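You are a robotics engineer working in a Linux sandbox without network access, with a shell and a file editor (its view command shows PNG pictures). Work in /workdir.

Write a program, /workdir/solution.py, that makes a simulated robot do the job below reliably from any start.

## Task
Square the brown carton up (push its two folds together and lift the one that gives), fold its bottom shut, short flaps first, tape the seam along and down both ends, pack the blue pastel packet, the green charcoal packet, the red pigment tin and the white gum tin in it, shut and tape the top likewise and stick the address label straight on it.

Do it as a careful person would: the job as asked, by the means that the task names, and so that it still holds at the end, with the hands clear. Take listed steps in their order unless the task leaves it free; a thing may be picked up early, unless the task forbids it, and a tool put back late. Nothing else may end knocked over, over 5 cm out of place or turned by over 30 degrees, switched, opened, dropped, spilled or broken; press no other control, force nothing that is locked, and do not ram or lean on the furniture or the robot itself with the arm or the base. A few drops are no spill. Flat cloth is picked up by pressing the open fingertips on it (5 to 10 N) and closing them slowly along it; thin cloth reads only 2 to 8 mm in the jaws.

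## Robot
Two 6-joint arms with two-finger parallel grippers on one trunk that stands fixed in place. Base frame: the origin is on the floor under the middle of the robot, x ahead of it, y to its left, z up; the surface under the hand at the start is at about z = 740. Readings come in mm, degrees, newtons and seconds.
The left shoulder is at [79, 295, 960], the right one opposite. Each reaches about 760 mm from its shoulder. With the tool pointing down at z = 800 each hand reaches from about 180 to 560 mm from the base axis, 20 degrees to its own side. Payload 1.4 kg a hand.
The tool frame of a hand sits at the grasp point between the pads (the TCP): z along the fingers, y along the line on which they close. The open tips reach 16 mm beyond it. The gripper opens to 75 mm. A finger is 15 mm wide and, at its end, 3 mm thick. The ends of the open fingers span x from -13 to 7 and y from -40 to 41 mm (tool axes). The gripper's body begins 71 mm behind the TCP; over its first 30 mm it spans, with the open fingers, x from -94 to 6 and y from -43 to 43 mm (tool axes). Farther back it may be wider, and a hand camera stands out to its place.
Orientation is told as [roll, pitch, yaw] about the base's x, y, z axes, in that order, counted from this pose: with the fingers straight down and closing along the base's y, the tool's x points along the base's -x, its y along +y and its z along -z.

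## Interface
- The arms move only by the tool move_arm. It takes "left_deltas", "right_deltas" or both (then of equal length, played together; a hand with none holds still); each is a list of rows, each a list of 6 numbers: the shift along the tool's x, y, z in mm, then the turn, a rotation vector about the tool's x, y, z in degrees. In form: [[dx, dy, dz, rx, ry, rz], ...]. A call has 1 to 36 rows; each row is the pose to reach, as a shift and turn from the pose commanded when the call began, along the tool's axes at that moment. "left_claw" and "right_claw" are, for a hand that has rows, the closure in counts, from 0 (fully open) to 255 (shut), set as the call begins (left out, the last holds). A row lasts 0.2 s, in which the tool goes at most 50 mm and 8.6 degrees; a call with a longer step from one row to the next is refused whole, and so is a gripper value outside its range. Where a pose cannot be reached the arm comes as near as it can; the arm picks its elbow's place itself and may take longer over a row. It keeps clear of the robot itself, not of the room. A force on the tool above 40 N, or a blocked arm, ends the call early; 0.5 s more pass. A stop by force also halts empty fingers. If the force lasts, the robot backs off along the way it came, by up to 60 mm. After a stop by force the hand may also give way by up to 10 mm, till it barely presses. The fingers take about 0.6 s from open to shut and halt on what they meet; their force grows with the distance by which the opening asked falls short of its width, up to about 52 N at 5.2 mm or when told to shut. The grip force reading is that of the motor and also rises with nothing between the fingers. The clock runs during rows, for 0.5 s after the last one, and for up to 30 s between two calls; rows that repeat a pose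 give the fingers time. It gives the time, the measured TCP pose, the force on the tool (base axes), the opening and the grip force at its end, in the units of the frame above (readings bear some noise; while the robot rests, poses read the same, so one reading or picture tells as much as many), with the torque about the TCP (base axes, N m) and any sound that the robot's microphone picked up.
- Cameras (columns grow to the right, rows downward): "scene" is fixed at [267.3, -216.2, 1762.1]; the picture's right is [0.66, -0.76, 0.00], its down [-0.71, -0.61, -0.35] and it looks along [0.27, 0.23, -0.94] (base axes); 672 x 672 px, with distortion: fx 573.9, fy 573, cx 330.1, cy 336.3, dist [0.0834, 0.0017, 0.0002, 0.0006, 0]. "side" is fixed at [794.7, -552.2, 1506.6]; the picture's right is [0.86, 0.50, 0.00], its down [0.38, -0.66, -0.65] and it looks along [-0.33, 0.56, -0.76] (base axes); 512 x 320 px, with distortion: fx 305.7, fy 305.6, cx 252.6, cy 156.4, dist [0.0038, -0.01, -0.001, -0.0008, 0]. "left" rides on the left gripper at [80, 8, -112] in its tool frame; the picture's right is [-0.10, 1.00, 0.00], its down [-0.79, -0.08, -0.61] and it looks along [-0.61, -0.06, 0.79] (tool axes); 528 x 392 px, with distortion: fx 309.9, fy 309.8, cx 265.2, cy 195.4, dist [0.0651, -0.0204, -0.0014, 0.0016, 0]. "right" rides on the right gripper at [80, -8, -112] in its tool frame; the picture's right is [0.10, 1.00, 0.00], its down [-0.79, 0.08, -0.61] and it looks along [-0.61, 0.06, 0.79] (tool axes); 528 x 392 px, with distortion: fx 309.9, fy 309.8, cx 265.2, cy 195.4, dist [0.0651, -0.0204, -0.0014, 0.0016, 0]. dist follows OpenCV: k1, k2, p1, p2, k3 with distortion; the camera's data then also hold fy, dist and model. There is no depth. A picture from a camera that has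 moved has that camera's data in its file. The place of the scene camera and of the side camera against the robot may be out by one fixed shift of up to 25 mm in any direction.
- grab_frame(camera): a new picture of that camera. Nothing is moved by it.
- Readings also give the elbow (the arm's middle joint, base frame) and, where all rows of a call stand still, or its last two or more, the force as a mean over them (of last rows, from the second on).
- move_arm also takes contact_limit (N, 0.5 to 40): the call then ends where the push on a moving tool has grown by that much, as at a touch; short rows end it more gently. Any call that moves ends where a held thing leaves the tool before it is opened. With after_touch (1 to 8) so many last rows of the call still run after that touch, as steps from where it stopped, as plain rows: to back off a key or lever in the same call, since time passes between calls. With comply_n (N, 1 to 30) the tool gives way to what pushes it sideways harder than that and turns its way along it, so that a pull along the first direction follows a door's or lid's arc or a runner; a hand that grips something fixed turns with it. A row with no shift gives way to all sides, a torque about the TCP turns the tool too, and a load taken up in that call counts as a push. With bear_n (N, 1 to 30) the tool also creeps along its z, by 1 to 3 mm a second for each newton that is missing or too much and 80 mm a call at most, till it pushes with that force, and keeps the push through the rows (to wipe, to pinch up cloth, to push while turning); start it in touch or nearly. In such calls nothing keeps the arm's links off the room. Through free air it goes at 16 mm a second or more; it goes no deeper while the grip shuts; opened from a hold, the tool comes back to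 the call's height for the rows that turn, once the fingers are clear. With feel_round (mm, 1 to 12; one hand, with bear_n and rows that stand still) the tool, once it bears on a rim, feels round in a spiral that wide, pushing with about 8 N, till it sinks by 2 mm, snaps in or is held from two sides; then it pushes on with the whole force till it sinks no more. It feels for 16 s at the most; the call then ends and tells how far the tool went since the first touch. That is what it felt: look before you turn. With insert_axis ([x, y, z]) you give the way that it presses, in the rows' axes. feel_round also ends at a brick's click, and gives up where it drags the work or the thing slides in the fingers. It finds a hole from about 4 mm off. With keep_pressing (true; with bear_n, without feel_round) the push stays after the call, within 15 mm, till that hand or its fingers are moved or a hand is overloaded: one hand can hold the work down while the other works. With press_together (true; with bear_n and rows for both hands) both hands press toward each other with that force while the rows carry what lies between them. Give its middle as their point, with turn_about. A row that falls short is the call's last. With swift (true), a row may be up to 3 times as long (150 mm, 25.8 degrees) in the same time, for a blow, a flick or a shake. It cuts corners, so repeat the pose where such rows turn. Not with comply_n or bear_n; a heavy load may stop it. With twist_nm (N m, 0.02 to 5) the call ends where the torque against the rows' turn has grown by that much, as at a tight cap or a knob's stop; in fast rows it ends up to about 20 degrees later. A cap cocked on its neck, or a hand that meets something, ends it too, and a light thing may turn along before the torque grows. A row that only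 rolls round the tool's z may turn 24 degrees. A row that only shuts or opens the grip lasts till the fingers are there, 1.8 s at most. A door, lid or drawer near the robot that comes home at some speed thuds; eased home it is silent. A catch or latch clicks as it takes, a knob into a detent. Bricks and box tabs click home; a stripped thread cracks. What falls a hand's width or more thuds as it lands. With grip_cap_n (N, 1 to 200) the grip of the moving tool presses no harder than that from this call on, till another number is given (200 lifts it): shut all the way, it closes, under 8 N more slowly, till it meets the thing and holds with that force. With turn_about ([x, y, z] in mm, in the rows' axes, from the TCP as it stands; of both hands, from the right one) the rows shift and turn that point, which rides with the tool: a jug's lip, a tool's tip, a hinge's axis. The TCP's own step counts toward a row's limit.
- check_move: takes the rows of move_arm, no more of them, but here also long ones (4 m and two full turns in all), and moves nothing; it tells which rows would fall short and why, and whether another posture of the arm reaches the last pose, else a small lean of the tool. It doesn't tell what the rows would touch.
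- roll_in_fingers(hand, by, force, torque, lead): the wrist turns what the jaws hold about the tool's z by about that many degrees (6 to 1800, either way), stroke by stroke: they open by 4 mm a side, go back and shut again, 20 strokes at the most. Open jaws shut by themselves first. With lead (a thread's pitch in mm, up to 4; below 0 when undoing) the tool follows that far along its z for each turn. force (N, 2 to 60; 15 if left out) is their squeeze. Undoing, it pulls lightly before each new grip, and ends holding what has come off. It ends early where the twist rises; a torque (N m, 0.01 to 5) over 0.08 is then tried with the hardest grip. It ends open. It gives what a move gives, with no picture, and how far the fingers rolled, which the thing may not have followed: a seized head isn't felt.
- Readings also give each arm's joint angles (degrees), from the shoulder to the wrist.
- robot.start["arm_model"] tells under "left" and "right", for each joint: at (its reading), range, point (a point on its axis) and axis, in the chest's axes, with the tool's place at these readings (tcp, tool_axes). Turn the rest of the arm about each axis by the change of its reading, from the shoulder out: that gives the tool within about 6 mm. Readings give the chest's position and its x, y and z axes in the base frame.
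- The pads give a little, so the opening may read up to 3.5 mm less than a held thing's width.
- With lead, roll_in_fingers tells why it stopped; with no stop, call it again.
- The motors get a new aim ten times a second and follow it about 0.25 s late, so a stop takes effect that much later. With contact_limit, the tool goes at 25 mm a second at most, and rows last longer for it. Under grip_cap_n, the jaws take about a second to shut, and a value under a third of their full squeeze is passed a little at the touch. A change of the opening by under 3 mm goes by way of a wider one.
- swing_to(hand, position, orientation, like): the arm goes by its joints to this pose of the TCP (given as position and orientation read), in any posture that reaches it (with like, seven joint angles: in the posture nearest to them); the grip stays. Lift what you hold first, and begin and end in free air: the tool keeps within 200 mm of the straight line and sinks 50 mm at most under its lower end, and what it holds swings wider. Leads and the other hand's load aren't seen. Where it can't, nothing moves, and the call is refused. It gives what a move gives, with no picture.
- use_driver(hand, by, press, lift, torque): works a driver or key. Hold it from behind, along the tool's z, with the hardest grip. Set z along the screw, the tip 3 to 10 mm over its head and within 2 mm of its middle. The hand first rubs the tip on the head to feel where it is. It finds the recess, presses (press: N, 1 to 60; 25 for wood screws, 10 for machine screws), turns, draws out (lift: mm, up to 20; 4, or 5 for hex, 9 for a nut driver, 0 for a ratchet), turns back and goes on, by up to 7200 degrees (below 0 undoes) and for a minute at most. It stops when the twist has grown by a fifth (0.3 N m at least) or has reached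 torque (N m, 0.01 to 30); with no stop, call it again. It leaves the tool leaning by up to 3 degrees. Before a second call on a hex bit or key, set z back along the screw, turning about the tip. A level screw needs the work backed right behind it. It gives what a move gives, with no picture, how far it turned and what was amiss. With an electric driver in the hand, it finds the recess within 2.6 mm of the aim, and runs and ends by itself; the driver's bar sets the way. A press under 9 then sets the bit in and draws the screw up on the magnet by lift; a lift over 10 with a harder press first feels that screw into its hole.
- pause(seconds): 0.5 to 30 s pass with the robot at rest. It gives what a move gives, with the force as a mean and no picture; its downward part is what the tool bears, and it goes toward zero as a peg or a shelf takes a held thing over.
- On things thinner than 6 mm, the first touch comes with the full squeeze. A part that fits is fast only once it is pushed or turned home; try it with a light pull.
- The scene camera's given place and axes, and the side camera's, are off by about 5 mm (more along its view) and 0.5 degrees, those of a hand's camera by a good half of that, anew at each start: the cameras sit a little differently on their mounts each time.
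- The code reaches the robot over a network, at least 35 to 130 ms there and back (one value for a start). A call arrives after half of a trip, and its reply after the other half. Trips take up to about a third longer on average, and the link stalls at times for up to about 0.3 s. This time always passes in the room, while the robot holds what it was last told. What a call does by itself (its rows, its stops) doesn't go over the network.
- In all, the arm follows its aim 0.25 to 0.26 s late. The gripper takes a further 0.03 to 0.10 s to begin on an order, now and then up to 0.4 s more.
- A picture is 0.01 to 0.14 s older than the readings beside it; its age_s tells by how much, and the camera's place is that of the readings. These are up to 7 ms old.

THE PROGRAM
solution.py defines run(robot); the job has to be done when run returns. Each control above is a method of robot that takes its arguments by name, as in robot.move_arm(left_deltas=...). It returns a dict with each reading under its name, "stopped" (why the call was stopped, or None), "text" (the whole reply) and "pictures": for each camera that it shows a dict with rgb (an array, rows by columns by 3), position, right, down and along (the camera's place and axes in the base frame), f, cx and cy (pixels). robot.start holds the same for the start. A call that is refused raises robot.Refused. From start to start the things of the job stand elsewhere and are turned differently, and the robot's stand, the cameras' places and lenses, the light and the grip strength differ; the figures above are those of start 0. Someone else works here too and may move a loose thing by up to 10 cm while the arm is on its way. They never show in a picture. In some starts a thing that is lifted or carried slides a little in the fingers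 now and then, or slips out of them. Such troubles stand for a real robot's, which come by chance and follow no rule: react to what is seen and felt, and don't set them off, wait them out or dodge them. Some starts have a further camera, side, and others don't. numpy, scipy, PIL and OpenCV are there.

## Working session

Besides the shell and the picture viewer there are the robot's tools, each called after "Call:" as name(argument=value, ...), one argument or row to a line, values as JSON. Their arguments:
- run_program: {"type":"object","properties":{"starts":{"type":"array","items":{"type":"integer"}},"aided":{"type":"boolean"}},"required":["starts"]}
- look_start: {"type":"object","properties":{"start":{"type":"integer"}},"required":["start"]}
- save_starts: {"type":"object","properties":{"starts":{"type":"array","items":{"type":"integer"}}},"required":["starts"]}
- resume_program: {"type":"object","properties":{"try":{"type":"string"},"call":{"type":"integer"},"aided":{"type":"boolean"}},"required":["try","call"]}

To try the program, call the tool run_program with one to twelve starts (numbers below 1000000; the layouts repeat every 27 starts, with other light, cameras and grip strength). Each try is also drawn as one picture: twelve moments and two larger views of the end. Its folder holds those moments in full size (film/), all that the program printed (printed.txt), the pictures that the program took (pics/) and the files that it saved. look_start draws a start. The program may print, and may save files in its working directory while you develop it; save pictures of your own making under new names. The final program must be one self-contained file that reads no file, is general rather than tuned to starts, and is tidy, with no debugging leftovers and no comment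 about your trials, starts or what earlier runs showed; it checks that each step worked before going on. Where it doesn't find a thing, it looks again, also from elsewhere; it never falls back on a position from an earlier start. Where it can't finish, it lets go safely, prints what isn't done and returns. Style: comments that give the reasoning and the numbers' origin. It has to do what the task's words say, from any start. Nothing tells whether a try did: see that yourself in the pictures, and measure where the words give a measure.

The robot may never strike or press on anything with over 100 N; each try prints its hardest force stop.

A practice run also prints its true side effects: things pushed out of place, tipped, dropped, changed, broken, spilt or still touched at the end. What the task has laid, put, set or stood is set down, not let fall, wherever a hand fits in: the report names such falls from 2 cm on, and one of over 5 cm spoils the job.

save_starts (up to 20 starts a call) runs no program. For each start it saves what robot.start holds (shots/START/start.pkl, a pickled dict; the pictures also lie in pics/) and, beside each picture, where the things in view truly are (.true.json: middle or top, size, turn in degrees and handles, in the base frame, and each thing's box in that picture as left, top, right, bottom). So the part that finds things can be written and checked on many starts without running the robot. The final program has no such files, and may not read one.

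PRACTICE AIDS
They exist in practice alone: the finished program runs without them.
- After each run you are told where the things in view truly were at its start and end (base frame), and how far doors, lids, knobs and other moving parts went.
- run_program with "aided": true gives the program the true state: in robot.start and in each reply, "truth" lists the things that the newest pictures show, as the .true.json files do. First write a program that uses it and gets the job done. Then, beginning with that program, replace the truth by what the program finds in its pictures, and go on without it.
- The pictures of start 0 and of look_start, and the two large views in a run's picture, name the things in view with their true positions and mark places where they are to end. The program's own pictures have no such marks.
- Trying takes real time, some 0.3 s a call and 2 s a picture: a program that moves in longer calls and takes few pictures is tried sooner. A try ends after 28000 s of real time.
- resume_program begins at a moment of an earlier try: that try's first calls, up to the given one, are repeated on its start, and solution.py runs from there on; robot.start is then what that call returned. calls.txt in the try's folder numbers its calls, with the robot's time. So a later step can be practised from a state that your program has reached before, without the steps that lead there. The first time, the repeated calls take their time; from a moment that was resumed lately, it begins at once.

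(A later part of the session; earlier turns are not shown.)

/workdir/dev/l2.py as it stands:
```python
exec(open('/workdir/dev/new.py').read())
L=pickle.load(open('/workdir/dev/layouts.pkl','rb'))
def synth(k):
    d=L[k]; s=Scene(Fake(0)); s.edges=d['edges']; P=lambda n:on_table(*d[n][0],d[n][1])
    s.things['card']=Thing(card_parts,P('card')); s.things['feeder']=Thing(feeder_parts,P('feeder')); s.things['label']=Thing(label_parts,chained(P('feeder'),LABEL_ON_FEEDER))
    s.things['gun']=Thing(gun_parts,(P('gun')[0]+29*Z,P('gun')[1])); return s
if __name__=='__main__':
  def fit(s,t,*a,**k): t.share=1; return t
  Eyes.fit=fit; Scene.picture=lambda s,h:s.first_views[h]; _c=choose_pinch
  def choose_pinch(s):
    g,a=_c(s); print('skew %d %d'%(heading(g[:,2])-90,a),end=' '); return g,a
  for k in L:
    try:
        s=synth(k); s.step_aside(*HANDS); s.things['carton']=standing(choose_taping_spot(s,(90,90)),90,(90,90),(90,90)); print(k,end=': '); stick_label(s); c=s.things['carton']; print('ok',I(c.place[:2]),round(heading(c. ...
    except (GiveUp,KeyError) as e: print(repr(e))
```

```bash
cd /workdir && cat src/95_run.py src/85_gun.py src/90_packing.py
```

```text
# ---------------------------------------------------------------- the job

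def draw_back(scene):
    """End all pushes and raise the hands off the work; turning the shoulders up is possible from any posture."""
    body = scene.body
    with suppress(GiveUp):
        body.move({hand: Goal(*body.pose(hand)) for hand in HANDS}, rows=2)
    for hand in HANDS:
        if hand not in scene.in_hand:
            body.grip(hand, body.opening(hand) + 15)
    body.play({hand: (between(body.q(hand), body.q(hand) - vec(0, 16, -4, 0, 0, 0), 8).clip(*RANGE.T), np.zeros((8, 3)))
               for hand in HANDS})


def recover(scene):
    """After a mishap: put back what the hands still hold, and find what they have lost or may have moved."""
    for hand in [hand for hand in scene.in_hand if not scene.holds(hand)]:
        scene.lost[hand] = scene.in_hand.pop(hand), scene.body.pose(hand)[0]
        scene.body.arms[hand].empty()
    draw_back(scene)
    for hand, held in list(scene.in_hand.items()):
        if held.name == "gun":
            put_gun_back(scene)
        elif held.name in GOODS:
            place, axes = chained(held.thing.pose, held.grasp)
            scene.body.travel({hand: Goal(place + 55 * Z, axes)}, scene.room())
            set_down(scene, hand, held.thing.pose)
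    if scene.carton_doubts:
        find_carton(scene)
    for hand, (held, place) in list(scene.lost.items()):
        areas = [(hand, patch(*spot[:2], 250, 250)) for spot in (place, held.thing.place, place)]
        scene.body.grip(hand, 75)
        scene.hunt(held.name, [], areas + WHOLE_TABLE)
        del scene.lost[hand]


def attempt(scene, step, *details):
    """Do a step, and again after a mishap."""
    for count in range(4):
        try:
            if count:
                recover(scene)
            return step(scene, *details)
        except (GiveUp, scene.body.robot.Refused) as mishap:
            if count == 3:
                raise GiveUp(mishap) from None
            print(f"{mishap}; trying again")


def find_everything(scene):
    scene.things.clear()
    survey(scene)
    choose_places(scene)


def clear_the_table(scene):
    for name in sorted(GOODS, key=lambda name: norm(scene.things[name].place - shoulder("left"))):
        attempt(scene, park, name)


def square_up(scene):
    if scene.things["carton"].shape[CORNER] < 10:
        lay_out(scene)
    if scene.things["carton"].shape[CORNER] < 82:
        press_open(scene, 142)
        if see_carton(scene, 15, 8, 0).shape[CORNER] < 82:
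            raise GiveUp("the carton sprang back")


def stand_carton(scene):
    if scene.things["carton"].build is lying_carton_parts:
        stand_up(scene)
        if see_carton(scene, 15).build is lying_carton_parts:
            raise GiveUp("the carton did not stay standing")


def fold_flaps(scene, creasing, least):
    crease(scene, creasing)
    if see_carton(scene).shape[TOP][list(creasing.flaps.values())].min() < least:
        raise GiveUp("a flap sprang back")


def fold_short_flaps(scene):
    slide_to(scene, scene.folding_spot, 100 if scene.turned_over else 45)
    fold_flaps(scene, SHORT, 70)


def fold_long_flaps(scene):
    slide_to(scene, scene.taping_spots[scene.turned_over], 20)
    fold_flaps(scene, LONG, 35)


def tape_shut(scene):
    slide_to(scene, scene.taping_spots[scene.turned_over], 35)
    tape_seam(scene)
    flaps = see_carton(scene, flaps=4).shape[TOP]
    if flaps[::2].min() < 70 or not all(tape_shows(scene, hand) for hand in HANDS):
        raise GiveUp("the tape does not show all along the seam and down both ends")
    scene.things["carton"].shape[TOP] = 90


def pack_goods(scene):
    for name in GOODS:
        if name not in scene.packed:
            slide_to(scene, scene.packing_spot, 25 if scene.packed else 15)
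            attempt(scene, pack, name)


def return_gun(scene):
    shift_gun(scene, tuple(part[None] for part in scene.gun_home), 0)


JOB = [("find the things", find_everything), ("clear the table", clear_the_table), ("square the carton up", square_up),
       ("stand the carton up", stand_carton), ("fold the short bottom flaps", fold_short_flaps),
       ("fold the long bottom flaps", fold_long_flaps), ("tape the bottom", tape_shut), ("turn the carton over", turn_over),
       ("pack the goods", pack_goods), ("fold the short top flaps", fold_short_flaps),
       ("fold the long top flaps", fold_long_flaps), ("tape the top", tape_shut), ("put the gun back", return_gun),
       ("lay the label on", lay_label), ("press the label on", press_label)]


def run(robot):
    scene = Scene(robot)
    for count, (_, step) in enumerate(JOB):
        try:
            attempt(scene, step)
        except GiveUp as mishap:
            print(f"Gave up, as {mishap}.  Not done: " + ", ".join(name for name, _ in JOB[count:]) + ".")
            with suppress(GiveUp, robot.Refused):
                recover(scene)
            return
    with suppress(GiveUp, robot.Refused):
        scene.step_aside(*HANDS)


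# ---------------------------------------------------------------- handling the tape gun

# The gun's weight and its centre of gravity, and balls that cover its handle, roll and nose.
GUN_LOAD = 3.9, vec(-130, 48, 0)
GUN_BALLS = vec(*[(x, 33.5, 0, 19) for x in (-280, -250, -220)],
                *[(-107 + 36 * c, 60.5 + 36 * s, z, 20) for c, s in zip(*cs(np.arange(0, 360, 45))) for z in (-8, 8)],
                *[(x, y, z, 15) for x, y in ((0, 0), (-25, 15), (-50, 10)) for z in (-14, 14)])
HANDLE, GUN_JAWS = 21, 62
# Poses of the fingertips on the handle, as near to the roll as they fit.  The wrist can only hold the gun nose down
# with the camera toward the nose; where the gun is kept, it can mostly only take it the other way round.
TAPING_GRASP = vec(-190, 33.5, -18.5), about(1, -8) @ np.diag([1.0, -1, -1])
SHIFTING_GRASPS = [(vec(-200 - max(0, 22 - lean), 33.5, -18), about(1, -lean) @ DOWN) for lean in range(0, 56, 5)]


def holding_gun(arm, grasp):
    """The arm with the gun in its fingers; from now on its goals are those of the roller."""
    place, axes = inverse(grasp)
    own = place + TIP, axes
    arm.point, arm.opening = own[0], HANDLE
    arm.load = GUN_LOAD[0], carried(own, GUN_LOAD[1])[0]
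    arm.held = np.c_[carried(own, GUN_BALLS[:, :3]), GUN_BALLS[:, 3]]
    return arm


def gun_ease(scene, poses, grasp):
    """How well the empty right hand comes down to a grasp of the gun, lying at each of the poses."""
    places, axes = chained(poses, grasp)
    return np.min([ease(scene.body.arms["right"], places + up * Z, axes, scene.room("gun"), GUN_JAWS) for up in (0, 70)], 0)


def take_gun(scene, grasp):
    body = scene.body
    place, axes = chained(scene.things["gun"].pose, grasp)
    body.travel({"right": Goal(place + 70 * Z, axes)}, scene.room(), {"right": GUN_JAWS})
    place, axes = scene.hover("gun", "right", grasp, 70)
    body.move({"right": Goal(place + 45 * Z, axes)}, rows=2)
    body.settle("right")
    body.move({"right": Goal(place)}, step=9)
    body.grip("right", 0, rows=5, grip_cap_n=200)
    gun = scene.things.pop("gun")
    scene.gun_home, scene.in_hand["right"] = scene.gun_home or gun.pose, Held("gun", gun, grasp, HANDLE)
    holding_gun(body.arms["right"], grasp)
    body.move({"right": Goal(gun.place + 14 * Z)}, step=5)
    scene.check_hold("right")


def put_gun(scene, pose):
    """Lower the gun from just above a pose on the table, and let it go."""
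    body, axes = scene.body, pose[1] @ scene.in_hand["right"].grasp[1]
    body.move({"right": Goal(pose[0] + 14 * Z, axes)}, step=12)
    body.settle("right")
    body.move({"right": Goal(pose[0], axes)}, step=5)
    scene.check_hold("right")
    body.arms["right"].empty()
    body.move({"right": body.aim("right")}, rows=3)
    body.grip("right", GUN_JAWS)
    scene.things[scene.in_hand.pop("right").name] = Thing(gun_parts, pose)
    body.move({"right": Goal(body.aim("right").place + 70 * Z)}, step=14)
    scene.confirm("gun", "right")


def put_gun_back(scene):
    """Lay the gun down again where it was taken from."""
    _, gun, grasp, _ = scene.in_hand["right"]
    scene.body.travel({"left": ASIDE, "right": Goal(gun.place + 70 * Z, gun.axes @ grasp[1])}, scene.room())
    put_gun(scene, gun.pose)


def shift_gun(scene, poses, merit):
    """Move the gun, barely clear of the table, to the best of the poses that one grasp serves."""
    here = scene.things["gun"].pose
    scores = [merit + gun_ease(scene, poses, grasp) + gun_ease(scene, (here[0][None], here[1][None]), grasp)
              for grasp in SHIFTING_GRASPS]
    g, k = best_of(scores, "move the gun")
    grasp, pose = SHIFTING_GRASPS[g], (poses[0][k], poses[1][k])
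    take_gun(scene, grasp)
    scene.body.carry_low("right", Goal(pose[0], pose[1] @ grasp[1]), scene.room("gun"))
    put_gun(scene, pose)


def ready_gun(scene):
    """Lay the gun beside the carton's way, turned so that it can be taken for taping."""
    middles, axes = on_table(*grid(np.arange(240, 600, 12.0), np.arange(-660, -300, 12.0), np.arange(0, 100, 6.0)))
    poses = middles - axes @ GUN_LOAD[1] + GUN_HEIGHT * Z, axes
    centres, radii = carried(poses, GUN_BALLS[:, :3]), GUN_BALLS[:, 3]
    from_things = (free_plan([corners_of(part) for part in scene.parts("gun")])(centres) - radii).min(-1)
    from_zones = (free_plan(carton_zones(scene))(centres) - radii).min(-1)
    # The handle may stick out over the table's edge.
    spare = np.min([(from_things - 20) / 20, (from_zones - 30) / 90, (middles[:, 0] - scene.edges[0] - 60) / 30], 0)
    able = np.flatnonzero(spare > 0)
    merit = 2 * spare[able].clip(max=1) + 2 * gun_ease(scene, (poses[0][able], axes[able]), TAPING_GRASP)
    merit -= norm(poses[0][able] - scene.things["gun"].place) / 400
    best = np.argsort(-merit)[:300]
    shift_gun(scene, (poses[0][able[best]], axes[able[best]]), merit[best])


def fetch_gun(scene):
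    """Take the gun in the grasp for taping, and lift it."""
    for _ in range(3):
        place, axes = scene.things["gun"].pose
        if gun_ease(scene, (place[None], axes[None]), TAPING_GRASP)[0] > -0.7:
            take_gun(scene, TAPING_GRASP)
            return scene.body.move({"right": Goal(scene.in_hand["right"].thing.place + 70 * Z)}, step=12)
        ready_gun(scene)
    raise GiveUp("the gun could not be laid ready")


def held_gun_parts(pads, slip):
    """The gun in the taping grasp with the TCP at a pose, after it has slid and turned between the pads."""
    pose = chained(stepped(pads, slip), inverse(chained(TAPING_GRASP, (-TIP, np.eye(3)))))
    return gun_parts(pose, ()) + gun_underside_parts(pose, ())


def true_grasp(scene):
    """How the gun sits in the fingers, as the left camera shows it: its weight may have turned it between the pads."""
    arm, views = scene.body.arms["right"], []
    pads = arm.chain(scene.body.q("right"))[:2]
    gun = Thing(held_gun_parts, pads, np.zeros(6))
    points = carried(gun.parts()[0].pose, vec((10, 0, 0), (-50, 0, 0), (-107, 110, 0), (-160, 40, 0), (-220, 33, 0)))
    for count in range(5):
        views.append(scene.look("left", points, distances=(260, 400), unlike=views))
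        if count:
            found = scene.eyes.fit(gun, views, np.r_[np.zeros(6), 6, 2, 4, 2, 8, 1.5])
            if found.share > 0.5:
                return chained(inverse(found.parts()[0].pose), chained(pads, (TIP, np.eye(3))))
    raise GiveUp("the gun was not seen in the fingers")


# ---------------------------------------------------------------- packing

def turn_over(scene):
    """Stand the carton on its taped bottom at the packing spot, in two quarter turns."""
    while scene.things["carton"].axes[2, 2] > -0.5:
        slide_to(scene, scene.packing_spot, 40)
        carry_carton(scene, quarter_turn(scene.things["carton"], scene.packing_spot), 10)
        # Should it have toppled on, it lies on its next face, about that face's width further ahead.
        turned = scene.things["carton"]
        ahead = turned.place + 140 * scene.packing_spot[1][:, 1], scene.packing_spot[1]
        scene.carton_doubts.append(Thing(turned.build, quarter_turn(turned, ahead)[-1], turned.shape))
        see_carton(scene, 10, 0, 0)
    carton = scene.things["carton"]
    spot = on_table(*carton.place[:2], heading(carton.axes[:, 0]))
    scene.things["carton"] = standing(spot, 180 - carton.shape[CORNER], (90, 90), (0, 0))
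    scene.turned_over = True


# How far across the carton each of the goods goes, and on what.  The gripper is 86 mm wide and 200 mm long, so it
# only gets down near the middle; the ends have to stay empty anyway, for the short flaps to be creased.
PACKING = {"blue packet": (33, None), "green packet": (-31, None),
           "red tin": (33, "blue packet"), "white tin": (-31, "green packet")}


def packed_pose(scene, name, grasp):
    """The pose of one of the goods in the carton, as the upright hand puts it there."""
    across, under = PACKING[name]
    place = vec(4, across, BOARD - HEIGHT / 2)
    if under:
        place[1:] = np.clip(scene.packed[under][1], across - 5, across + 5), place[2] + extent(under)[2]
    axes = DOWN @ grasp[1].T
    return chained(scene.things["carton"].pose, (place - (foot(name) @ axes.T)[:, 2].min() * Z, axes))


def way_in(arm, place, axes):
    """Goals from over the flaps down to a pose in the carton.  High up, the hand has to lean in order to reach."""
    top, way = TABLE + HEIGHT + FLAP + 55, []
    leans = turn(np.cross(place - shoulder(arm.hand), Z), np.arange(0, 36, 1.5)) @ axes
    for level in np.linspace(top, place[2] + 45, 4):
        margins = arm.joints(vec(*place[:2], level), leans)[1]
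        way.append(Goal(vec(*place[:2], level), leans[np.argmax(np.minimum(margins, 3))]))
    return way


def pack(scene, name):
    """Put one of the goods down in the open carton."""
    body, arm, lean = scene.body, scene.body.arms["left"], grasps(name)[1]
    park(scene, name)
    grasp = take(scene, "left", name, np.where(lean < 10, -(lean / 5) ** 2, -np.inf))
    body.move({"left": Goal(body.aim("left").place + 35 * Z)})
    body.travel({"left": way_in(arm, *chained(packed_pose(scene, name, grasp), grasp))[0]}, scene.room())
    scene.check_hold("left")
    see_carton(scene, 4, 0, 3, ("left",), from_here=True)
    pose = packed_pose(scene, name, grasp)
    way = way_in(arm, *chained(pose, grasp))
    body.travel({"left": way[0]}, scene.room())
    body.move({"left": way[1]}, step=15)
    body.settle("left")
    body.move({"left": way[2:]}, step=15)
    set_down(scene, "left", pose)
    body.move({"left": way[::-1]}, step=20)
    thing = scene.things.pop(name)
    found = scene.eyes.fit(thing, [scene.picture("left")], np.r_[5, 5, 4, 0, 0, 4 * ("packet" in name)])
    scene.packed[name] = carried(inverse(scene.things["carton"].pose), found.place)[0]
```

```bash
cd /workdir && ls runs | tail -12 && head -5 runs/069_start7/moves.txt | cut -c1-400 && cat dev/harness.py | head -120 && cat dev/flow.py
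```

```text
067_start23
067_start5
068_start5
069_start1
069_start11
069_start14
069_start22
069_start23
069_start5
069_start7
069_start8
070_start7
3.0 travel<survey L 277,561,1085 e 1,2,1 F -1,0,1 ft 2,2,3 o 75 lag 5;
8.1 travel<look R 374,-179,1097 e 0,0,1 F 0,1,2 ft 1,3,3 o 75 lag 3;
10.3 travel<look R 347,-244,940 e -1,-2,-2 F -1,1,2 ft 2,2,2 o 75 lag 3;
15.1 travel<look R 248,-265,916 e 1,0,1 F -1,0,2 ft -1,2,-2 o 75 lag 7;
20.6 travel<look R 489,54,1096 e 0,1,-1 F -2,-1,2 ft -5,-7,-5 o 75 lag 6;
import pickle,io,zlib,base64,sys,time,traceback,types
np.set_printoptions(precision=1,suppress=True,linewidth=170)
_G=globals(); LOG=[]; TRUTH={}; NOW=[0.]; VIEWS=[]
def _names():
    N={id(v):k for k,v in _G.items() if isinstance(v,(type,types.FunctionType))}
    N.update({id(v):('GOODS',k) for k,v in GOODS.items()}); return N
def dumps(o):
    N=_names(); f=io.BytesIO()
    class P(pickle.Pickler):
        def persistent_id(s,x):
            if isinstance(x,Spy): return 'ROBOT'
            if isinstance(x,(type,types.FunctionType)) and id(x) in N and getattr(x,'__module__','')==__name__: return N[id(x)]
    P(f).dump(o); return zlib.compress(f.getvalue(),3)
def loads(b,robot=None):
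    class U(pickle.Unpickler):
        def persistent_load(s,k): return robot if k=='ROBOT' else GOODS[k[1]] if isinstance(k,tuple) else _G[k]
    return U(io.BytesIO(zlib.decompress(b))).load()
def _vget(s):
    d=dict(s.__dict__); d['gain']=(s.image[...,:3].mean((0,1))/s.rgb.mean((0,1))); del d['image']; d['rgb']=cv2.imencode('.jpg',s.rgb[...,::-1],[1,97])[1]; d['free']=cv2.imencode('.png',s.free.astype('u1'))[1]; return d
def _vset(s,d):
    s.__dict__.update(d); s.rgb=cv2.imdecode(d['rgb'],1)[...,::-1]; s.free=cv2.imdecode(d['free'],0)>0; s.image=cv2.GaussianBlur((s.rgb*d['gain']).astype('f4'),(0,0),.8)
    s.image=np.dstack([s.image,table_brightness(s.image,s.free)])
View.__getstate__=_vget; View.__setstate__=_vset
def log(*a):
    with open('log.txt','a') as f: print('%.1f'%NOW[0],*a,file=f)
class Spy:
    def __init__(s,r): s.r=r; s.start=r.start; s.Refused=r.Refused; s.take(r.start)
    def take(s,rep):
        NOW[0]=rep.get('time_s',NOW[0])
        for t in rep.get('truth',[]) or []: TRUTH[t['name']]=dict(t,t=NOW[0])
    def __getattr__(s,n):
        def call(**k):
            rep=getattr(s.r,n)(**k); s.take(rep)
            odd=[x for x in rep if 'out of reach' in x]
            if rep.get('stopped') or odd: log('STOP',rep.get('stopped'),[(x,rep[x]) for x in odd],[np.round(rep.get(h+'_joint angles'))for h in HANDS])
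            if rep.get('heard'): log('heard',rep['heard'])
            return rep
        return call
def checkpoint(scene,stage):
    scene.body.reply={k:v for k,v in scene.body.reply.items() if k!='pictures'}
    open('ck_%s_%.2f.bin'%(stage,NOW[0]),'wb').write(dumps(scene)); log('== checkpoint',stage)
def restore(robot):
    for t,b in sorted(RESUME.items(),key=lambda x:abs(x[0]-robot.start['time_s'])):
        if abs(t-robot.start['time_s'])<2: return loads(base64.b64decode(b),robot)
def run(robot):
    robot=Spy(robot); scene=restore(robot) or Scene(robot)
    try: main(scene)
    except Exception: print('FAILED at',NOW[0],traceback.format_exc().strip().split('\n')[-1]); log(' < '.join('%s:%d'%(f.name,f.lineno) for f in traceback.extract_tb(sys.exc_info()[2])[::-1] if f.name!='g'))
    open('views.bin','wb').write(dumps((VIEWS,TRUTH)))
TN={'blue packet':'blue pastel packet','green packet':'green charcoal packet','red tin':'red pigment tin','white tin':'white gum tin','carton':'brown carton','gun':'red tape gun','label':'address label'}
def traced(name):
    f=_G[name]
    def g(*a,**k):
        log('>',name,*[x for x in a if isinstance(x,(str,int,float))])
        try: return f(*a,**k)
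        except GiveUp as e: log('!',name,e); raise
    g.__name__=name; _G[name]=g
_fit=Eyes.fit
def fit(s,thing,views,*a,**k):
    r=_fit(s,thing,views,*a,**k); log('fit',len(views),'share %.2f'%r.share,r.place,'%.1f'%heading(r.axes[:,0]),'moved',r.place-thing.place,r.shape if len(r.shape) else ''); return r
if 'NOLOG' not in _G: Eyes.fit=fit
def tr(name):
    t=TRUTH.get(TN.get(name,name)); return t and (t['centre'],t.get('yaw'),t.get('tilt'),round(NOW[0]-t['t']))
def ctruth():
    A=[];B=[];DA=[];DB=[]; T={k[13:]:v for k,v in TRUTH.items() if k.startswith('brown carton ') and v['t']>=NOW[0]-.5}
    for s_,(a,w,h,ax) in dict(front=(0,-86.75,50.5,[1,0,0]),back=(0,86.75,50.5,[-1,0,0]),left=(-121.75,0,47,[0,0,-1]),right=(121.75,0,47,[0,0,1])).items():
        for e,sg in(('bottom',-1),('top',1)):
            t=T.get('%s %s flap'%(s_,e))
            if t:
                A.append([a,sg*h,w]);B.append(t['pivot'])
                if w: DA.append(np.array(ax)*sg*100); DB.append(np.array(t['axis'])*100)
    ang={''.join(w[0] for w in k.split()):round(t['now']) for k,t in sorted(T.items()) if 'now' in t and k!='back wall' and abs(t['now'])>1.5}
    if len(A)<3: return None,None,ang
    A=np.array(A,float);B=np.array(B,float); R=Rotation.align_vectors(np.vstack([B-B.mean(0)]+DB),np.vstack([A-A.mean(0)]+DA))[0].as_matrix()
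    return B.mean(0)-R@A.mean(0),R,ang
def I(a): return ','.join(str(int(round(x))) for x in a)
def pr(body,tag='',hands=HANDS,cam='scene'):
    body.robot.grab_frame(camera=cam); c,R,ang=ctruth(); s=tag
    for h in hands: p=body.pose(h)[0]; s+=' %s %s e %s F %s'%(h[0].upper(),I(p),I(p-body.aim(h).place),I(body.felt(h)))
    if c is not None: s+=' | c %s hd %.0f up %s'%(I(c),heading(R[:,0]),I(100*R[2]))
    log(s,' '.join('%s=%d'%x for x in ang.items()))
WATCH=[0]; _move=Body.move
def move(s,goals,*a,**k):
    _move(s,goals,*a,**k)
    if WATCH[0] and sys._getframe(1).f_code.co_name in WATCH[0]: pr(s,'',list(goals))
Body.move=move
_picture=Scene.picture
def picture(s,hand):
    v=_picture(s,hand)
    if 'NOLOG' not in _G:
        f=sys._getframe(1); names=[]
        while f and len(names)<4: names.append(f.f_code.co_name); f=f.f_back
        VIEWS.append((NOW[0],names,dumps((v,{h:a.errors for h,a in s.body.arms.items()},s.eyes.cov,s.things))))
    return v
Scene.picture=picture
_send=Body.send
def send(s,commands,*a,**k):
    r=_send(s,commands,*a,**k)
    if 'NOLOG' not in _G:
        f=sys._getframe(1); names=[]
        while f and len(names)<2:
            if f.f_code.co_name not in('play','move','g','follow','send'): names.append(f.f_code.co_name)
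            f=f.f_back
        with open('moves.txt','a') as o: print('%.1f'%NOW[0],'<'.join(names),*['%s %s e %s F %s ft %s o %.0f lag %.0f;'%(h[0].upper(),I(s.pose(h)[0]),I(s.pose(h)[0]-s.aim(h).place),I(s.felt(h)),I(s.reply[h+'_ft_force']),s.opening(h),norm(nominal_chain(h,s.drives[h].sent).place-nominal_chain(h,s.q(h)).place)) for h in commands],file=o)
    return r
Body.send=send
for n in('draw_near','shift_good','drag','press_open','crease','carry_carton','ready_gun','take_gun','put_gun','pack','recover','find_carton','take_label','tape_seam'): traced(n)
WATCH[0]=('roll',)
_ag=Body.agree
def agree(s,h):
    a=s.q(h); _ag(s,h); log('agree',h,s.drives[h].sure,s.q(h)-a,s.q(h)-s.drives[h].aim)
Body.agree=agree
_al=Body.allowed
def allowed(s,h,g):
    r=_al(s,h,g); log('allowed',r,s.q('left').round()); return r
Body.allowed=allowed
def lt():
    t=TRUTH.get('address label'); c,R,_=ctruth()
    if not t or c is None: return None
    U=rz(heading(R[:,0])); return 'label',I((t['centre']-c)@U),'yaw',round(wrap(t['yaw']-heading(R[:,0]),180)),'tilt',t['tilt'],t['foot_top_z'],round(NOW[0]-t['t'])
def stages(scene,upto=99):
    for k,(name,f) in enumerate(JOB[:upto]):
        if k>=getattr(scene,'done',0):
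            attempt(scene,f); scene.done=k+1; checkpoint(scene,'%02d'%k); pr(scene.body,name,[])
    log(lt())
_ts=tape_shows
def tape_shows(s,h):
    r=_ts(s,h); log('tape_shows',h,r); return r
```

```bash
cd /workdir && head -3 runs/069_start7/calls.txt | cut -c1-300; cat dev/t11.py; python - <<'E'
import glob,re,sys
import numpy as np
exec(open('dev/new.py').read())
E
for r in runs/06[79]_*; do awk -v r=$r '{for(i=1;i<=NF;i++) if($i=="ft"){split($(i+1),a,","); f=sqrt(a[1]^2+a[2]^2+a[3]^2); if(f>27) print r,$1,$2,$(i-6),$(i-5),"F",$(i-1),"ft",$(i+1)}}' $r/moves.txt; done | head -60
```

```text
1 3.0 s move_arm
2 8.1 s move_arm
3 8.2 s grab_frame
exec(open('/workdir/dev/new.py').read())
s=ck('069_start7','09',Fake(7)); c=s.things['carton']; s.things['carton']=Thing(c.build,(vec(470.8,-58.3,794),rz(-46.7)),c.shape)
a=s.body.arms['left']; w=folding_ways(s,LONG)
for p,R,n in w['left']:
    q,m=a.joints(p,R); C,r=a.balls(q,0); g=s.room().gaps(C,r); ch=a.chain(q)
    print(p.round(),R[:,2].round(2),R[:,0].round(2),q.round(),round(float(m)),'gap',np.argsort(g)[:3],np.sort(g)[:3].round(),'cam',C[-11].round(),'wrist',ch.points[3].round(),ch.points[4].round())
print({k:v.place.round() for k,v in s.things.items()})
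V,_=saved('069_start7'); o=[loads(b) for t,n,b in V if 990<t<1016][0]; s.things=o[3]; print(s.things['carton'].place,s.things['carton'].shape)
s.things['carton']=Thing(c.build,(vec(470.8,-58.3,794),rz(-46.7)),vec(92.3,90,90,90,90,-1.4,101.5,-.5,98.2))
w=folding_ways(s,LONG); p,R,n=w['left'][0]; q,m=a.joints(p-20.6*n,R); print(p-20.6*n,q,m)
d=s.body.drives['left']; lead,fr=d.allowances(q,ORIGIN); print(lead,fr,d.learnt.T)
qq=vec(15.4,66.4,28.8,66.3,25.9,-107.7); print(a.pose(qq)[0],nominal_chain('left',qq).place)
runs/067_start16 136.5 press_open<square_up L 462,107,741 F 1,-28,-11 ft -6,26,7
runs/067_start16 136.5 press_open<square_up R 461,-296,742 F -1,32,3 ft -6,-31,2
runs/067_start18 248.6 press_open<square_up L 442,27,740 F 3,-30,-11 ft -8,31,9
runs/067_start18 248.6 press_open<square_up R 467,-374,739 F -2,29,2 ft 2,-29,1
runs/067_start19 279.5 press_open<square_up L 449,41,746 F 3,-30,-14 ft -9,30,9
runs/067_start19 279.5 press_open<square_up R 475,-362,745 F -3,28,8 ft 0,-27,2
runs/067_start20 156.1 press_open<square_up L 443,59,743 F 3,-31,-13 ft -8,30,8
runs/067_start20 156.1 press_open<square_up R 465,-343,739 F -3,29,-2 ft 0,-28,2
runs/067_start21 214.1 press_open<square_up L 417,69,743 F 6,-30,-12 ft -11,29,9
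runs/067_start22 186.1 press_open<square_up L 426,40,742 F 7,-29,-10 ft -10,28,9
runs/067_start23 206.1 press_open<square_up L 426,37,746 F 6,-32,-13 ft -10,31,11
runs/067_start23 206.1 press_open<square_up R 466,-363,741 F -3,30,1 ft 1,-31,1
runs/067_start5 206.6 press_open<square_up L 448,52,738 F 3,-30,-11 ft -9,30,8
runs/067_start5 206.6 press_open<square_up R 472,-349,740 F -2,30,2 ft -3,-31,0
runs/069_start1 190.7 press_open<square_up L 440,50,742 F 4,-31,-13 ft -7,30,11
runs/069_start1 190.7 press_open<square_up R 467,-345,740 F -2,28,0 ft -4,-28,2
runs/069_start11 133.0 press_open<square_up L 436,60,745 F 6,-32,-13 ft -9,32,12
runs/069_start11 133.0 press_open<square_up R 486,-333,738 F -4,29,3 ft 0,-30,1
runs/069_start14 184.8 press_open<square_up L 445,30,740 F 2,-29,-10 ft -8,29,7
runs/069_start14 184.8 press_open<square_up R 451,-369,740 F -1,30,1 ft -4,-28,0
runs/069_start22 191.6 press_open<square_up L 425,45,741 F 7,-32,-11 ft -10,30,10
runs/069_start23 208.9 press_open<square_up L 425,40,746 F 6,-31,-12 ft -12,32,8
runs/069_start23 208.9 press_open<square_up R 464,-357,741 F -3,30,3 ft 9,-29,-2
runs/069_start5 224.6 press_open<square_up L 443,51,739 F 2,-29,-10 ft -8,30,8
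runs/069_start5 224.6 press_open<square_up R 469,-348,740 F -2,30,3 ft -1,-29,1
runs/069_start7 187.6 press_open<square_up L 415,48,742 F 6,-29,-11 ft -9,28,7
runs/069_start7 996.2 settle<crease L 572,18,899 F -1,1,4 ft -33,-1,-8
runs/069_start8 262.8 press_open<square_up L 443,32,745 F 2,-30,-13 ft -7,30,8
runs/069_start8 262.8 press_open<square_up R 448,-361,738 F -1,30,3 ft -4,-29,1
```

```bash
cd /workdir && cat src/70_goods.py dev/g8.py; sed -n 1,60p dev/new.py
```

```text
# ---------------------------------------------------------------- sliding things over the table

# Of cardboard or tin on the table, as the hands feel it.
TABLE_FRICTION = 0.4


def drag_ways(scene, name, tips, target):
    """For each hand, the places and orientations of its fingertips as they slide a thing to the target pose."""
    thing, ways = scene.things[name], {}
    poses = list(zip(*poses_between(thing.pose, target, 3)))
    for hand, tip in tips.items():
        places = [carried(pose, tip)[0] for pose in poses]
        rooms = [scene.parts(name) + thing.build(pose, thing.shape) for pose in poses]
        if len(tips) == 2:
            for room, place, pose in zip(rooms, places, poses):
                far = carried(pose, tips[other(hand)])[0]
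                room.append(fence((place + far) / 2, far - place))
        ways[hand] = list(zip(places, steer(scene.body.arms[hand], places, map(Room, rooms), [cone(-Z, 70)] * 3)))
    return ways


def drag(scene, name, tips, target, press):
    """Slide a thing to the target pose by shut fingertips that press on it at tips (its own axes)."""
    body, ways = scene.body, drag_ways(scene, name, tips, target)
    above = {hand: Goal(way[0][0] + 45 * Z, way[0][1]) for hand, way in ways.items()}
    body.travel({**dict.fromkeys(HANDS, ASIDE), **above}, scene.room(), dict.fromkeys(tips, 75))
    before = scene.things[name].pose
    if not scene.confirm(name, *tips):
        raise GiveUp(f"the {name} was no longer in its place")
    shift = scene.things[name].place - before[0]
    body.move({hand: Goal(way[0][0] + shift + 15 * Z) for hand, way in ways.items()}, dict.fromkeys(tips, 0), rows=5)
    body.settle(*tips)
    body.move({hand: [Goal(way[0][0] + shift + 3 * Z), Goal(way[0][0] + shift, None, -press * Z)]
               for hand, way in ways.items()}, rows=3)
    pushes = {hand: TABLE_FRICTION * (press + 0.7) * unit(way[-1][0] - way[0][0] + 1e-6) - press * Z
              for hand, way in ways.items()}
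    body.move({hand: [Goal(way[0][0] + shift, None, pushes[hand]), *[Goal(*key, pushes[hand]) for key in way[1:]],
                      Goal(*way[-1], -press * Z)] for hand, way in ways.items()}, step=8, rows=3)
    # The lean of the soft arms is taken back before they lift, or they would flick the thing on.
    ends = {hand: body.pose(hand)[0] for hand in tips}
    body.move({hand: [Goal(ends[hand], None, -press * Z), Goal(ends[hand] + 4 * Z), Goal(ends[hand] + 50 * Z)]
               for hand in tips}, rows=2)
    moved = np.mean([ends[hand] - way[-1][0] for hand, way in ways.items()], 0) * vec(1, 1, 0)
    scene.things[name] = Thing(scene.things[name].build, (target[0] + moved, target[1]), scene.things[name].shape)
    for hand in tips:
        body.grip(hand, 75)
    scene.confirm(name, *tips)


# ---------------------------------------------------------------- handling the goods

# Firm enough for things of about 1 N, and a good deal less than the jaws' full squeeze on a cardboard packet.
GOODS_GRIP = 22


def extent(name):
    """Length, width and height of one of the goods."""
    return 2 * resting(GOODS[name]).parts()[0].shape.half


def foot(name):
    """Points round the foot of one of the goods, in its own axes."""
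    ring = rz(np.arange(0, 360, 22.5))[:, :, 0]
    return (ring if "tin" in name else ring / np.abs(ring).max(1)[:, None]) * extent(name) / 2


def grasps(name):
    """Poses of the fingertips on one of the goods (own axes), and the hand's lean in each."""
    yaw, lean = grid(np.arange(0, 360, 5 if "tin" in name else 180), np.arange(-60, 61, 3))
    axes, (c, s), height = rz(yaw) @ about(1, lean) @ DOWN, cs(np.abs(lean)), extent(name)[2]
    # The ends of the pads are to lie on the sides, over the middle, with the tips 5 mm clear of the table.
    # At a great lean the camera comes down to the table, and the grasp has to be higher.
    level = np.max([0 * s + height - 26, 5 + 7 * s, np.minimum(82 * s - 136 * c + 38, height - 6)], 0)
    return (9 * axes[:, :, 2] * vec(1, 1, 0) + np.outer(level, Z), axes), np.abs(lean)


def jaws_for(name):
    return min(75, extent(name)[1] + 24)


def grasp_merits(scene, hand, name, pose=None):
    poses, lean = grasps(name)
    places, axes = chained(pose or scene.things[name].pose, poses)
    scores = [ease(scene.body.arms[hand], places + up * Z, axes, scene.room(name), jaws_for(name)) for up in (0, 55)]
    return np.min(scores, 0) - (lean / 45) ** 2


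def take(scene, hand, name, suits=0):
    """Pick one of the goods up with the best grasp that suits what follows.  Gives the grasp."""
    body, poses = scene.body, grasps(name)[0]
    k = best_of(grasp_merits(scene, hand, name) + suits, f"take the {name}")
    grasp = poses[0][k], poses[1][k]
    place, axes = chained(scene.things[name].pose, grasp)
    body.travel({other(hand): ASIDE, hand: Goal(place + 55 * Z, axes)}, scene.room(), {hand: jaws_for(name)})
    place, axes = scene.hover(name, hand, grasp, 55)
    body.move({hand: Goal(place + 38 * Z, axes)}, rows=2)
    body.settle(hand)
    body.move({hand: Goal(place)}, step=9)
    body.grip(hand, 0, rows=5, grip_cap_n=GOODS_GRIP)
    scene.in_hand[hand] = Held(name, scene.things.pop(name), grasp, extent(name)[1])
    outline = np.vstack([foot(name), foot(name) + extent(name)[2] * Z])
    body.arms[hand].held = np.c_[carried(inverse(grasp), outline) + TIP, np.ones(len(outline))]
    body.move({hand: Goal(place + 16 * Z)}, step=8)
    scene.check_hold(hand)
    return grasp


def set_down(scene, hand, pose):
    """Lower what the hand holds to the pose, let it go and draw the fingers up clear of it."""
    body, held = scene.body, scene.in_hand[hand]
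    place, axes = chained(pose, held.grasp)
    body.move({hand: Goal(place + 12 * Z, axes)}, step=15)
    body.settle(hand)
    body.move({hand: Goal(place - Z, axes, -Z)}, step=5)
    scene.check_hold(hand)
    body.grip(hand, held.width + 12)
    body.arms[hand].empty()
    scene.things[scene.in_hand.pop(hand).name] = Thing(held.thing.build, pose)
    body.move({hand: Goal(place + 45 * Z)}, step=12)


def parking_merit(scene, name, pose):
    """Above 0 where one of the goods is out of the carton's way and the left hand can take it from straight above."""
    points = carried(pose, foot(name))
    from_things = free_plan([corners_of(part) for part in scene.parts(name, "carton")])(points).min(-1)
    from_zones = free_plan(carton_zones(scene), scene.edges)(points).min(-1)
    reach = norm((pose[0] - shoulder("left"))[..., :2])
    # The upright hand has to get down beside the open carton.  That can wait till the first goods are out of the way.
    hand = carried(pose, foot(name) * (52 / extent(name)[0] * 2 if "tin" in name else vec(210, 96, 0) / extent(name)))
    beside = free_plan([carried(scene.packing_spot, FOOTPRINT)])(hand).min(-1).clip(min=0 if scene.turned_over else 21)
    return np.min([(from_things - 16) / 20, (from_zones - 18) / 20, (beside - 20) / 20, (470 - reach) / 30, (reach - 250) / 30], 0)


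def shift_good(scene, hand, name):
    """Carry one of the goods to a parking place or, with the right hand, to where the left one can take over."""
    body, arm = scene.body, scene.body.arms[hand]
    grasp = take(scene, hand, name)
    poses = on_table(*grid(np.arange(220, 640, 10.0), np.arange(-50, 520, 10.0), np.arange(0, 360, 15.0)))
    if hand == "left":
        # Filling the table from its left edge leaves the most room for the others.
        spare, liking = parking_merit(scene, name, poses), poses[0][:, 1] / 400
    else:
        gap = free_plan([corners_of(part) for part in scene.parts(name)], scene.edges)
        spare = (gap(carried(poses, foot(name))).min(-1) - 10) / 20
        liking = -norm((poses[0] - shoulder("left"))[:, :2]).clip(min=470) / 60
    places, axes = chained(poses, grasp)
    q, margin = arm.joints(places, axes)
    merit = np.where((spare > 0) & (margin > 2), 2 * spare.clip(max=1) + liking, -np.inf)
    merit -= np.abs(q - body.q(hand)).max(1) / 150
    best = np.argsort(-merit)[:1500]
    held, arm.held = arm.held, NOTHING
    scores = merit[best] + np.min([ease(arm, places[best] + up * Z, axes[best], scene.room(name), jaws_for(name))
                                   for up in (0, 45)], 0)
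    arm.held = held
    k = best[best_of(scores, f"put the {name} aside")]
    body.carry_low(hand, Goal(places[k], axes[k]), scene.room(name))
    set_down(scene, hand, (poses[0][k], poses[1][k]))


def draw_near(scene, name):
    """Slide one of the goods by the shortest clear line to where a hand can grasp it."""
    thing = scene.things[name]
    gap = free_plan([corners_of(part) for part in scene.parts(name)], scene.edges)
    now = gap(carried(thing.pose, foot(name))).min()
    for length, hand, bend in zip(*grid(np.arange(30, 200, 20), HANDS, [0, 25, -25, 50, -50, 80, -80])):
        way = rz(heading(shoulder(hand) - thing.place) + bend)[:, 0]
        target, short = (thing.place + length * way, thing.axes), (thing.place + (length - 15) * way, thing.axes)
        if (gap(carried(poses_between(thing.pose, target, 12), foot(name))).min() > min(now - 3, 12)
                and min(grasp_merits(scene, hand, name, pose).max() for pose in (target, short)) > -2.5):
            # Pressed well behind its middle, a tin is further from tipping forward.
            tips = {hand: (extent(name)[2] * Z - 10 * way @ thing.axes)[None]}
            try:
                drag_ways(scene, name, tips, target)
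            except GiveUp:
                continue
            return drag(scene, name, tips, target, 4.5)
    raise GiveUp(f"the {name} is out of reach")


def park(scene, name):
    """See that one of the goods lies ready for packing, out of the carton's way."""
    for _ in range(4):
        if parking_merit(scene, name, scene.things[name].pose) > -0.25:
            return
        # What the right hand takes has to be picked up once more, so the left one may strain a little further.
        merits = [grasp_merits(scene, hand, name).max() - 1.0 * (hand == "right") for hand in HANDS]
        if np.isfinite(merits).any():
            shift_good(scene, HANDS[np.argmax(merits)], name)
        else:
            draw_near(scene, name)
    raise GiveUp(f"the {name} could not be put aside")
__name__='x'; exec(open('/workdir/dev/l2.py').read())
# whole job on an ideal robot
def fit(s,t,*a,**k): t.share=1; return t
Eyes.fit=fit; Scene.picture=lambda s,h:s.first_views[h]; Scene.holds=lambda s,h:True; log=lambda *a:None
_q=Body.q; Body.q=lambda s,h:s.drives[h].aim if hasattr(s,'drives') else _q(s,h); tape_shows=lambda *a:True
def dry(k,run):
    f=Fake(k); s=ck(run,'00',f)
    for h in HANDS: f.cmd[h]=s.body.drives[h].sent
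    f.r=dict(s.body.reply); s.in_hand={}; s.lost={}; Drive.sure=True; Thing.faint=False; s.carton_doubts=[]; s.packed={}; choose_places(s)
    global stand_up; _m=Fake.move_arm
    def mv(s,**k):
        r=_m(s,**k)
        for h in HANDS: r[h+'_opening']=max(r[h+'_opening'],2)
        return r
    Fake.move_arm=mv
    for name,step in JOB[1:]:
        t=time.time(); attempt(s,step); print(name,round(f.t),round(time.time()-t),end='; ')
    return s
s=dry(0,'064_start21'); s.carton_doubts=[s.things['carton']]; recover(s)
import glob,pickle,json,time,sys,os
RESUME={}; NOLOG=1
for f_ in sorted(glob.glob('/workdir/src/*.py'))+['/workdir/dev/harness.py']: exec(compile(open(f_).read(),f_,'exec'))
np.set_printoptions(precision=2,suppress=True,linewidth=170)
def log(*a): print(*a)
def cam_of(p):
    U,_,V=np.linalg.svd(np.array([p['right'],p['down'],p['along']]).T); return np.array(p['position'],float),U@V
def draw(view,m,scale=1):
    im=np.ascontiguousarray(view.rgb[...,::-1]).copy(); im[~view.free]=im[~view.free]*.6+np.array([60,0,0])
    im=cv2.resize(im,None,fx=scale,fy=scale,interpolation=cv2.INTER_CUBIC)
    if m is not None:
        for p,v in zip(*m.points): cv2.circle(im,tuple(((p+.5)*scale-.5).round().astype(int)),1,(0,255,0) if v>.4 else (0,0,255),-1)
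        cv2.putText(im,'%.2f'%m.share,(5,20),0,.6,(0,255,255),2)
    return im
def sheet(ims,cols,name='v/a.png',w=None):
    if w: ims=[cv2.resize(i,(w,int(w*i.shape[0]/i.shape[1])),interpolation=cv2.INTER_AREA) for i in ims]
    ims=ims+[0*ims[0]]*(-len(ims)%cols); cv2.imwrite('/workdir/'+name,np.vstack([np.hstack(ims[i:i+cols]) for i in range(0,len(ims),cols)]))
def ori(o): return Rotation.from_euler('xyz',o,degrees=True).as_matrix()@DOWN
def load36(k,arms):
    d=pickle.load(open(f'/workdir/runs/036_start{k}/data.pkl','rb'))
    V=[View(e['pic'],arms[e['h']],np.array(e['r'][e['h']+'_joint angles'])[JOINTS],75) for e in d['D']]
    return V,{t['name']:t for e in [d['start']]+[e['g'] for e in d['D']] for t in e['truth']}
def ck(run,stage,robot=None):
    return loads(open(sorted(glob.glob(f'/workdir/runs/{run}/ck_{stage}_*.bin'),key=lambda s:float(s.split('_')[-1][:-4]))[-1],'rb').read(),robot)
def saved(run): return loads(open(f'/workdir/runs/{run}/views.bin','rb').read())
class Fake:
    """ideal robot without a world, for trying the planning"""
    Refused=RuntimeError
    def __init__(s,k=0,start=None):
        s.start=start or pickle.load(open(f'/workdir/shots/{k}/start.pkl','rb')); s.r=dict(s.start,stopped=None); s.t=0
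        s.cmd={h:np.array(s.start[h+'_joint angles'])[JOINTS] for h in HANDS}; s.trace=[]
    def move_arm(s,**k):
        for h in HANDS:
            if h+'_deltas' in k:
                rows=np.array(k[h+'_deltas']); n=len(rows); c=nominal_chain(h,s.cmd[h]); P=stepped((c.place,c.axes),rows)
                s.cmd[h]=q=nominal_joints(h,P[0][-1],P[1][-1])[0]; s.r[h+'_joint angles']=np.insert(q,2,0)
            if h+'_claw' in k: s.r[h+'_opening']=75*(1-k[h+'_claw']/255)
        s.t+=.2*n+.6; return dict(s.r)
    def check_move(s,**k): return {'text':''}
    def swing_to(s,**k): return dict(s.r)
    def pause(s,seconds): s.t+=seconds; return dict(s.r)
    def grab_frame(s,camera): return s.start
def crop(v,cam,c,r,S=420,m=None):
    px,d=v.project(cam,np.array(c,float)); h=r*v.focal[0]/d
    M=np.array([[S/2/h,0,S/2-px[0]*S/2/h],[0,S/2/h,S/2-px[1]*S/2/h]])
    im=cv2.warpAffine(np.ascontiguousarray(v.rgb[...,::-1]),M,(S,S),flags=cv2.INTER_CUBIC)
    if m is not None:
        for p,w in zip(*m.points): cv2.circle(im,tuple((M[:,:2]@p+M[:,2]).round().astype(int)),2,(0,255,0) if w>.4 else (255,0,255),-1)
        cv2.putText(im,'%.2f'%m.share,(5,20),0,.6,(0,255,255),2)
    return im
def load37(k):
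    V,T=saved(f'037_start{k}'); arms={h:Arm(h) for h in HANDS}; E=Eyes(arms)
    arms['left'].errors,arms['right'].errors,E.cov=pickle.load(open(f'/workdir/dev/cal{k}.pkl','rb')); return V,T,E
```

```bash
cd /workdir && cat dev/t10.py; python dev/t10.py 069 | cut -c1-220; grep -n "tape_seam" runs/069_start1/log.txt runs/069_start14/log.txt
```

```text
import re,sys,glob,numpy as np
for d in sorted(glob.glob('/workdir/runs/06[79]_start*')+glob.glob('/workdir/runs/07*_start*')):
    if len(sys.argv)>1 and not any(a in d for a in sys.argv[1:]): continue
    L=open(d+'/log.txt').read().split('\n'); on=False; heard={}
    for l in L:
        w=l.split()
        if len(w)>1 and w[1]=='heard': heard[w[0]]=''.join(x[0] for x in w[2:])
        if ' allowed True' in l: on=True; out=[]; c0=None; t0=w[0]; continue
        m=re.match(r'(\S+) +R (\S+) e (\S+) F (\S+) \| c (\S+) hd (\S+)',l)
        if on and m:
            p,e,F,c=(np.array(m[k].split(','),float) for k in(2,3,4,5)); a=np.radians(float(m[6])); u=np.array([np.cos(a),np.sin(a),0])
            c0=c if c0 is None else c0
            out.append('%4.0f/%3.0f e%3.0f F%2.0f c%2.0f %-2s'%((p-c)@u,p[2]-c[2],e@u,F@u,(c-c0)@u,heard.get(m[1],'')))
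        if on and 'put_gun' in l: on=False; print(d.split('/')[-1].replace('_start','/').ljust(6),t0.split('.')[0].rjust(4),'|'.join(out[2:6]))
069/1   564 -150/ 44 e  1 F-2 c 0 r |-137/ 38 e 18 F 4 c 9   |-136/  6 e 18 F 1 c 9   |-143/  4 e 13 F 2 c 9 s 
069/1   719 -154/ 37 e -3 F-1 c 0 r |-135/ 40 e 12 F 4 c 0   |-135/  7 e 11 F 3 c 0 r |-141/  5 e  6 F 3 c 0 s 
069/1  1273 -150/ 43 e -1 F-1 c 0 r |-136/ 40 e  8 F 7 c 0   |-136/  8 e  8 F 3 c 0 r |-143/  7 e  2 F 4 c 0 s 
069/11  397 -138/ 44 e  3 F-2 c 0 r |-128/ 40 e  8 F 6 c 0 r |-128/  8 e  7 F 3 c 0 r |-134/  4 e  1 F 3 c 0 s 
069/11  953 -135/ 49 e  5 F-1 c 0 r |-127/ 40 e  8 F 6 c 0 r |-127/  8 e  8 F 3 c 0 r |-134/  4 e  1 F 4 c 0 s 
069/14  494 -152/ 38 e -5 F-2 c 1 r |-126/ 42 e 16 F 5 c 1   |-127/  7 e 14 F 3 c 1   |-133/  5 e  8 F 3 c 1 s 
069/14  649 -146/ 38 e -1 F-2 c 0 r |-125/ 38 e 14 F 5 c 0   |-124/  7 e 15 F 1 c 0 r |-133/  0 e  6 F 2 c 0 s 
069/14 1189 -143/ 41 e  1 F-1 c 0 r |-131/ 37 e  8 F 7 c 0   |-129/  7 e  9 F 6 c 0 r |-137/  8 e  2 F 3 c 0 srs
069/22  439 -141/ 41 e  4 F-2 c 0 r |-131/ 41 e  9 F 5 c 0 r |-131/ 10 e  8 F 3 c 0 r |-140/  5 e -1 F 3 c 0 s 
069/22  953 -139/ 43 e  5 F-2 c 0   |-133/ 42 e  7 F 6 c 0 r |-132/  8 e  6 F 3 c 0 r |-139/  7 e  0 F 4 c 0 srs
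069/23  478 -127/ 43 e  0 F-1 c 0 r |-114/ 42 e  9 F 5 c 0 r |-115/ 11 e  8 F 3 c 0 r |-123/  4 e -0 F 3 c 0 s 
069/23  990 -126/ 42 e  1 F-2 c 0   |-115/ 43 e  7 F 6 c 0 r |-115/  9 e  6 F 3 c 0 r |-122/  4 e -2 F 5 c 0 s 
069/5   521 -131/ 39 e  1 F-1 c 0 r |-119/ 41 e  8 F 7 c 0   |-120/  7 e 14 F 4 c 9 r |-127/  2 e  8 F 2 c 9 s 
069/5  1048 -133/ 42 e  0 F-1 c 0   |-118/ 41 e 10 F 7 c 0   |-118/  8 e 10 F 3 c 0 r |-126/  3 e  2 F 5 c 0 s 
069/7   450 -147/ 38 e  1 F-1 c 0   |-128/ 47 e 14 F 5 c 0 r |-130/ 10 e 13 F 3 c 0 r |-139/  4 e  4 F 3 c 0 s 
069/7  1348 -146/ 41 e -2 F-1 c 0 r |-127/ 45 e 11 F 5 c 0   |-127/ 11 e 12 F 3 c 0 r |-136/  1 e  2 F 3 c 0 s 
069/8   523 -138/ 40 e  2 F-2 c 0   |-130/ 42 e  4 F 6 c 0 r |-130/  8 e  4 F 3 c 0 r |-139/  5 e -5 F 4 c 0 rs
069/8   999 -135/ 43 e  2 F-1 c 0 r |-129/ 40 e  4 F 6 c 0 r |-128/  8 e  4 F 3 c 0 r |-135/  2 e -3 F 4 c 0 srs
runs/069_start1/log.txt:57:350.2 > tape_seam
runs/069_start1/log.txt:68:429.1 ! tape_seam a move was stopped: stopped in row 13 (right hand): the arm was blocked; the commanded pose is now the measured one
runs/069_start1/log.txt:83:476.1 > tape_seam
runs/069_start1/log.txt:124:636.4 > tape_seam
runs/069_start1/log.txt:224:1199.5 > tape_seam
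runs/069_start14/log.txt:71:390.9 > tape_seam
runs/069_start14/log.txt:116:565.6 > tape_seam
runs/069_start14/log.txt:218:1116.7 > tape_seam
```

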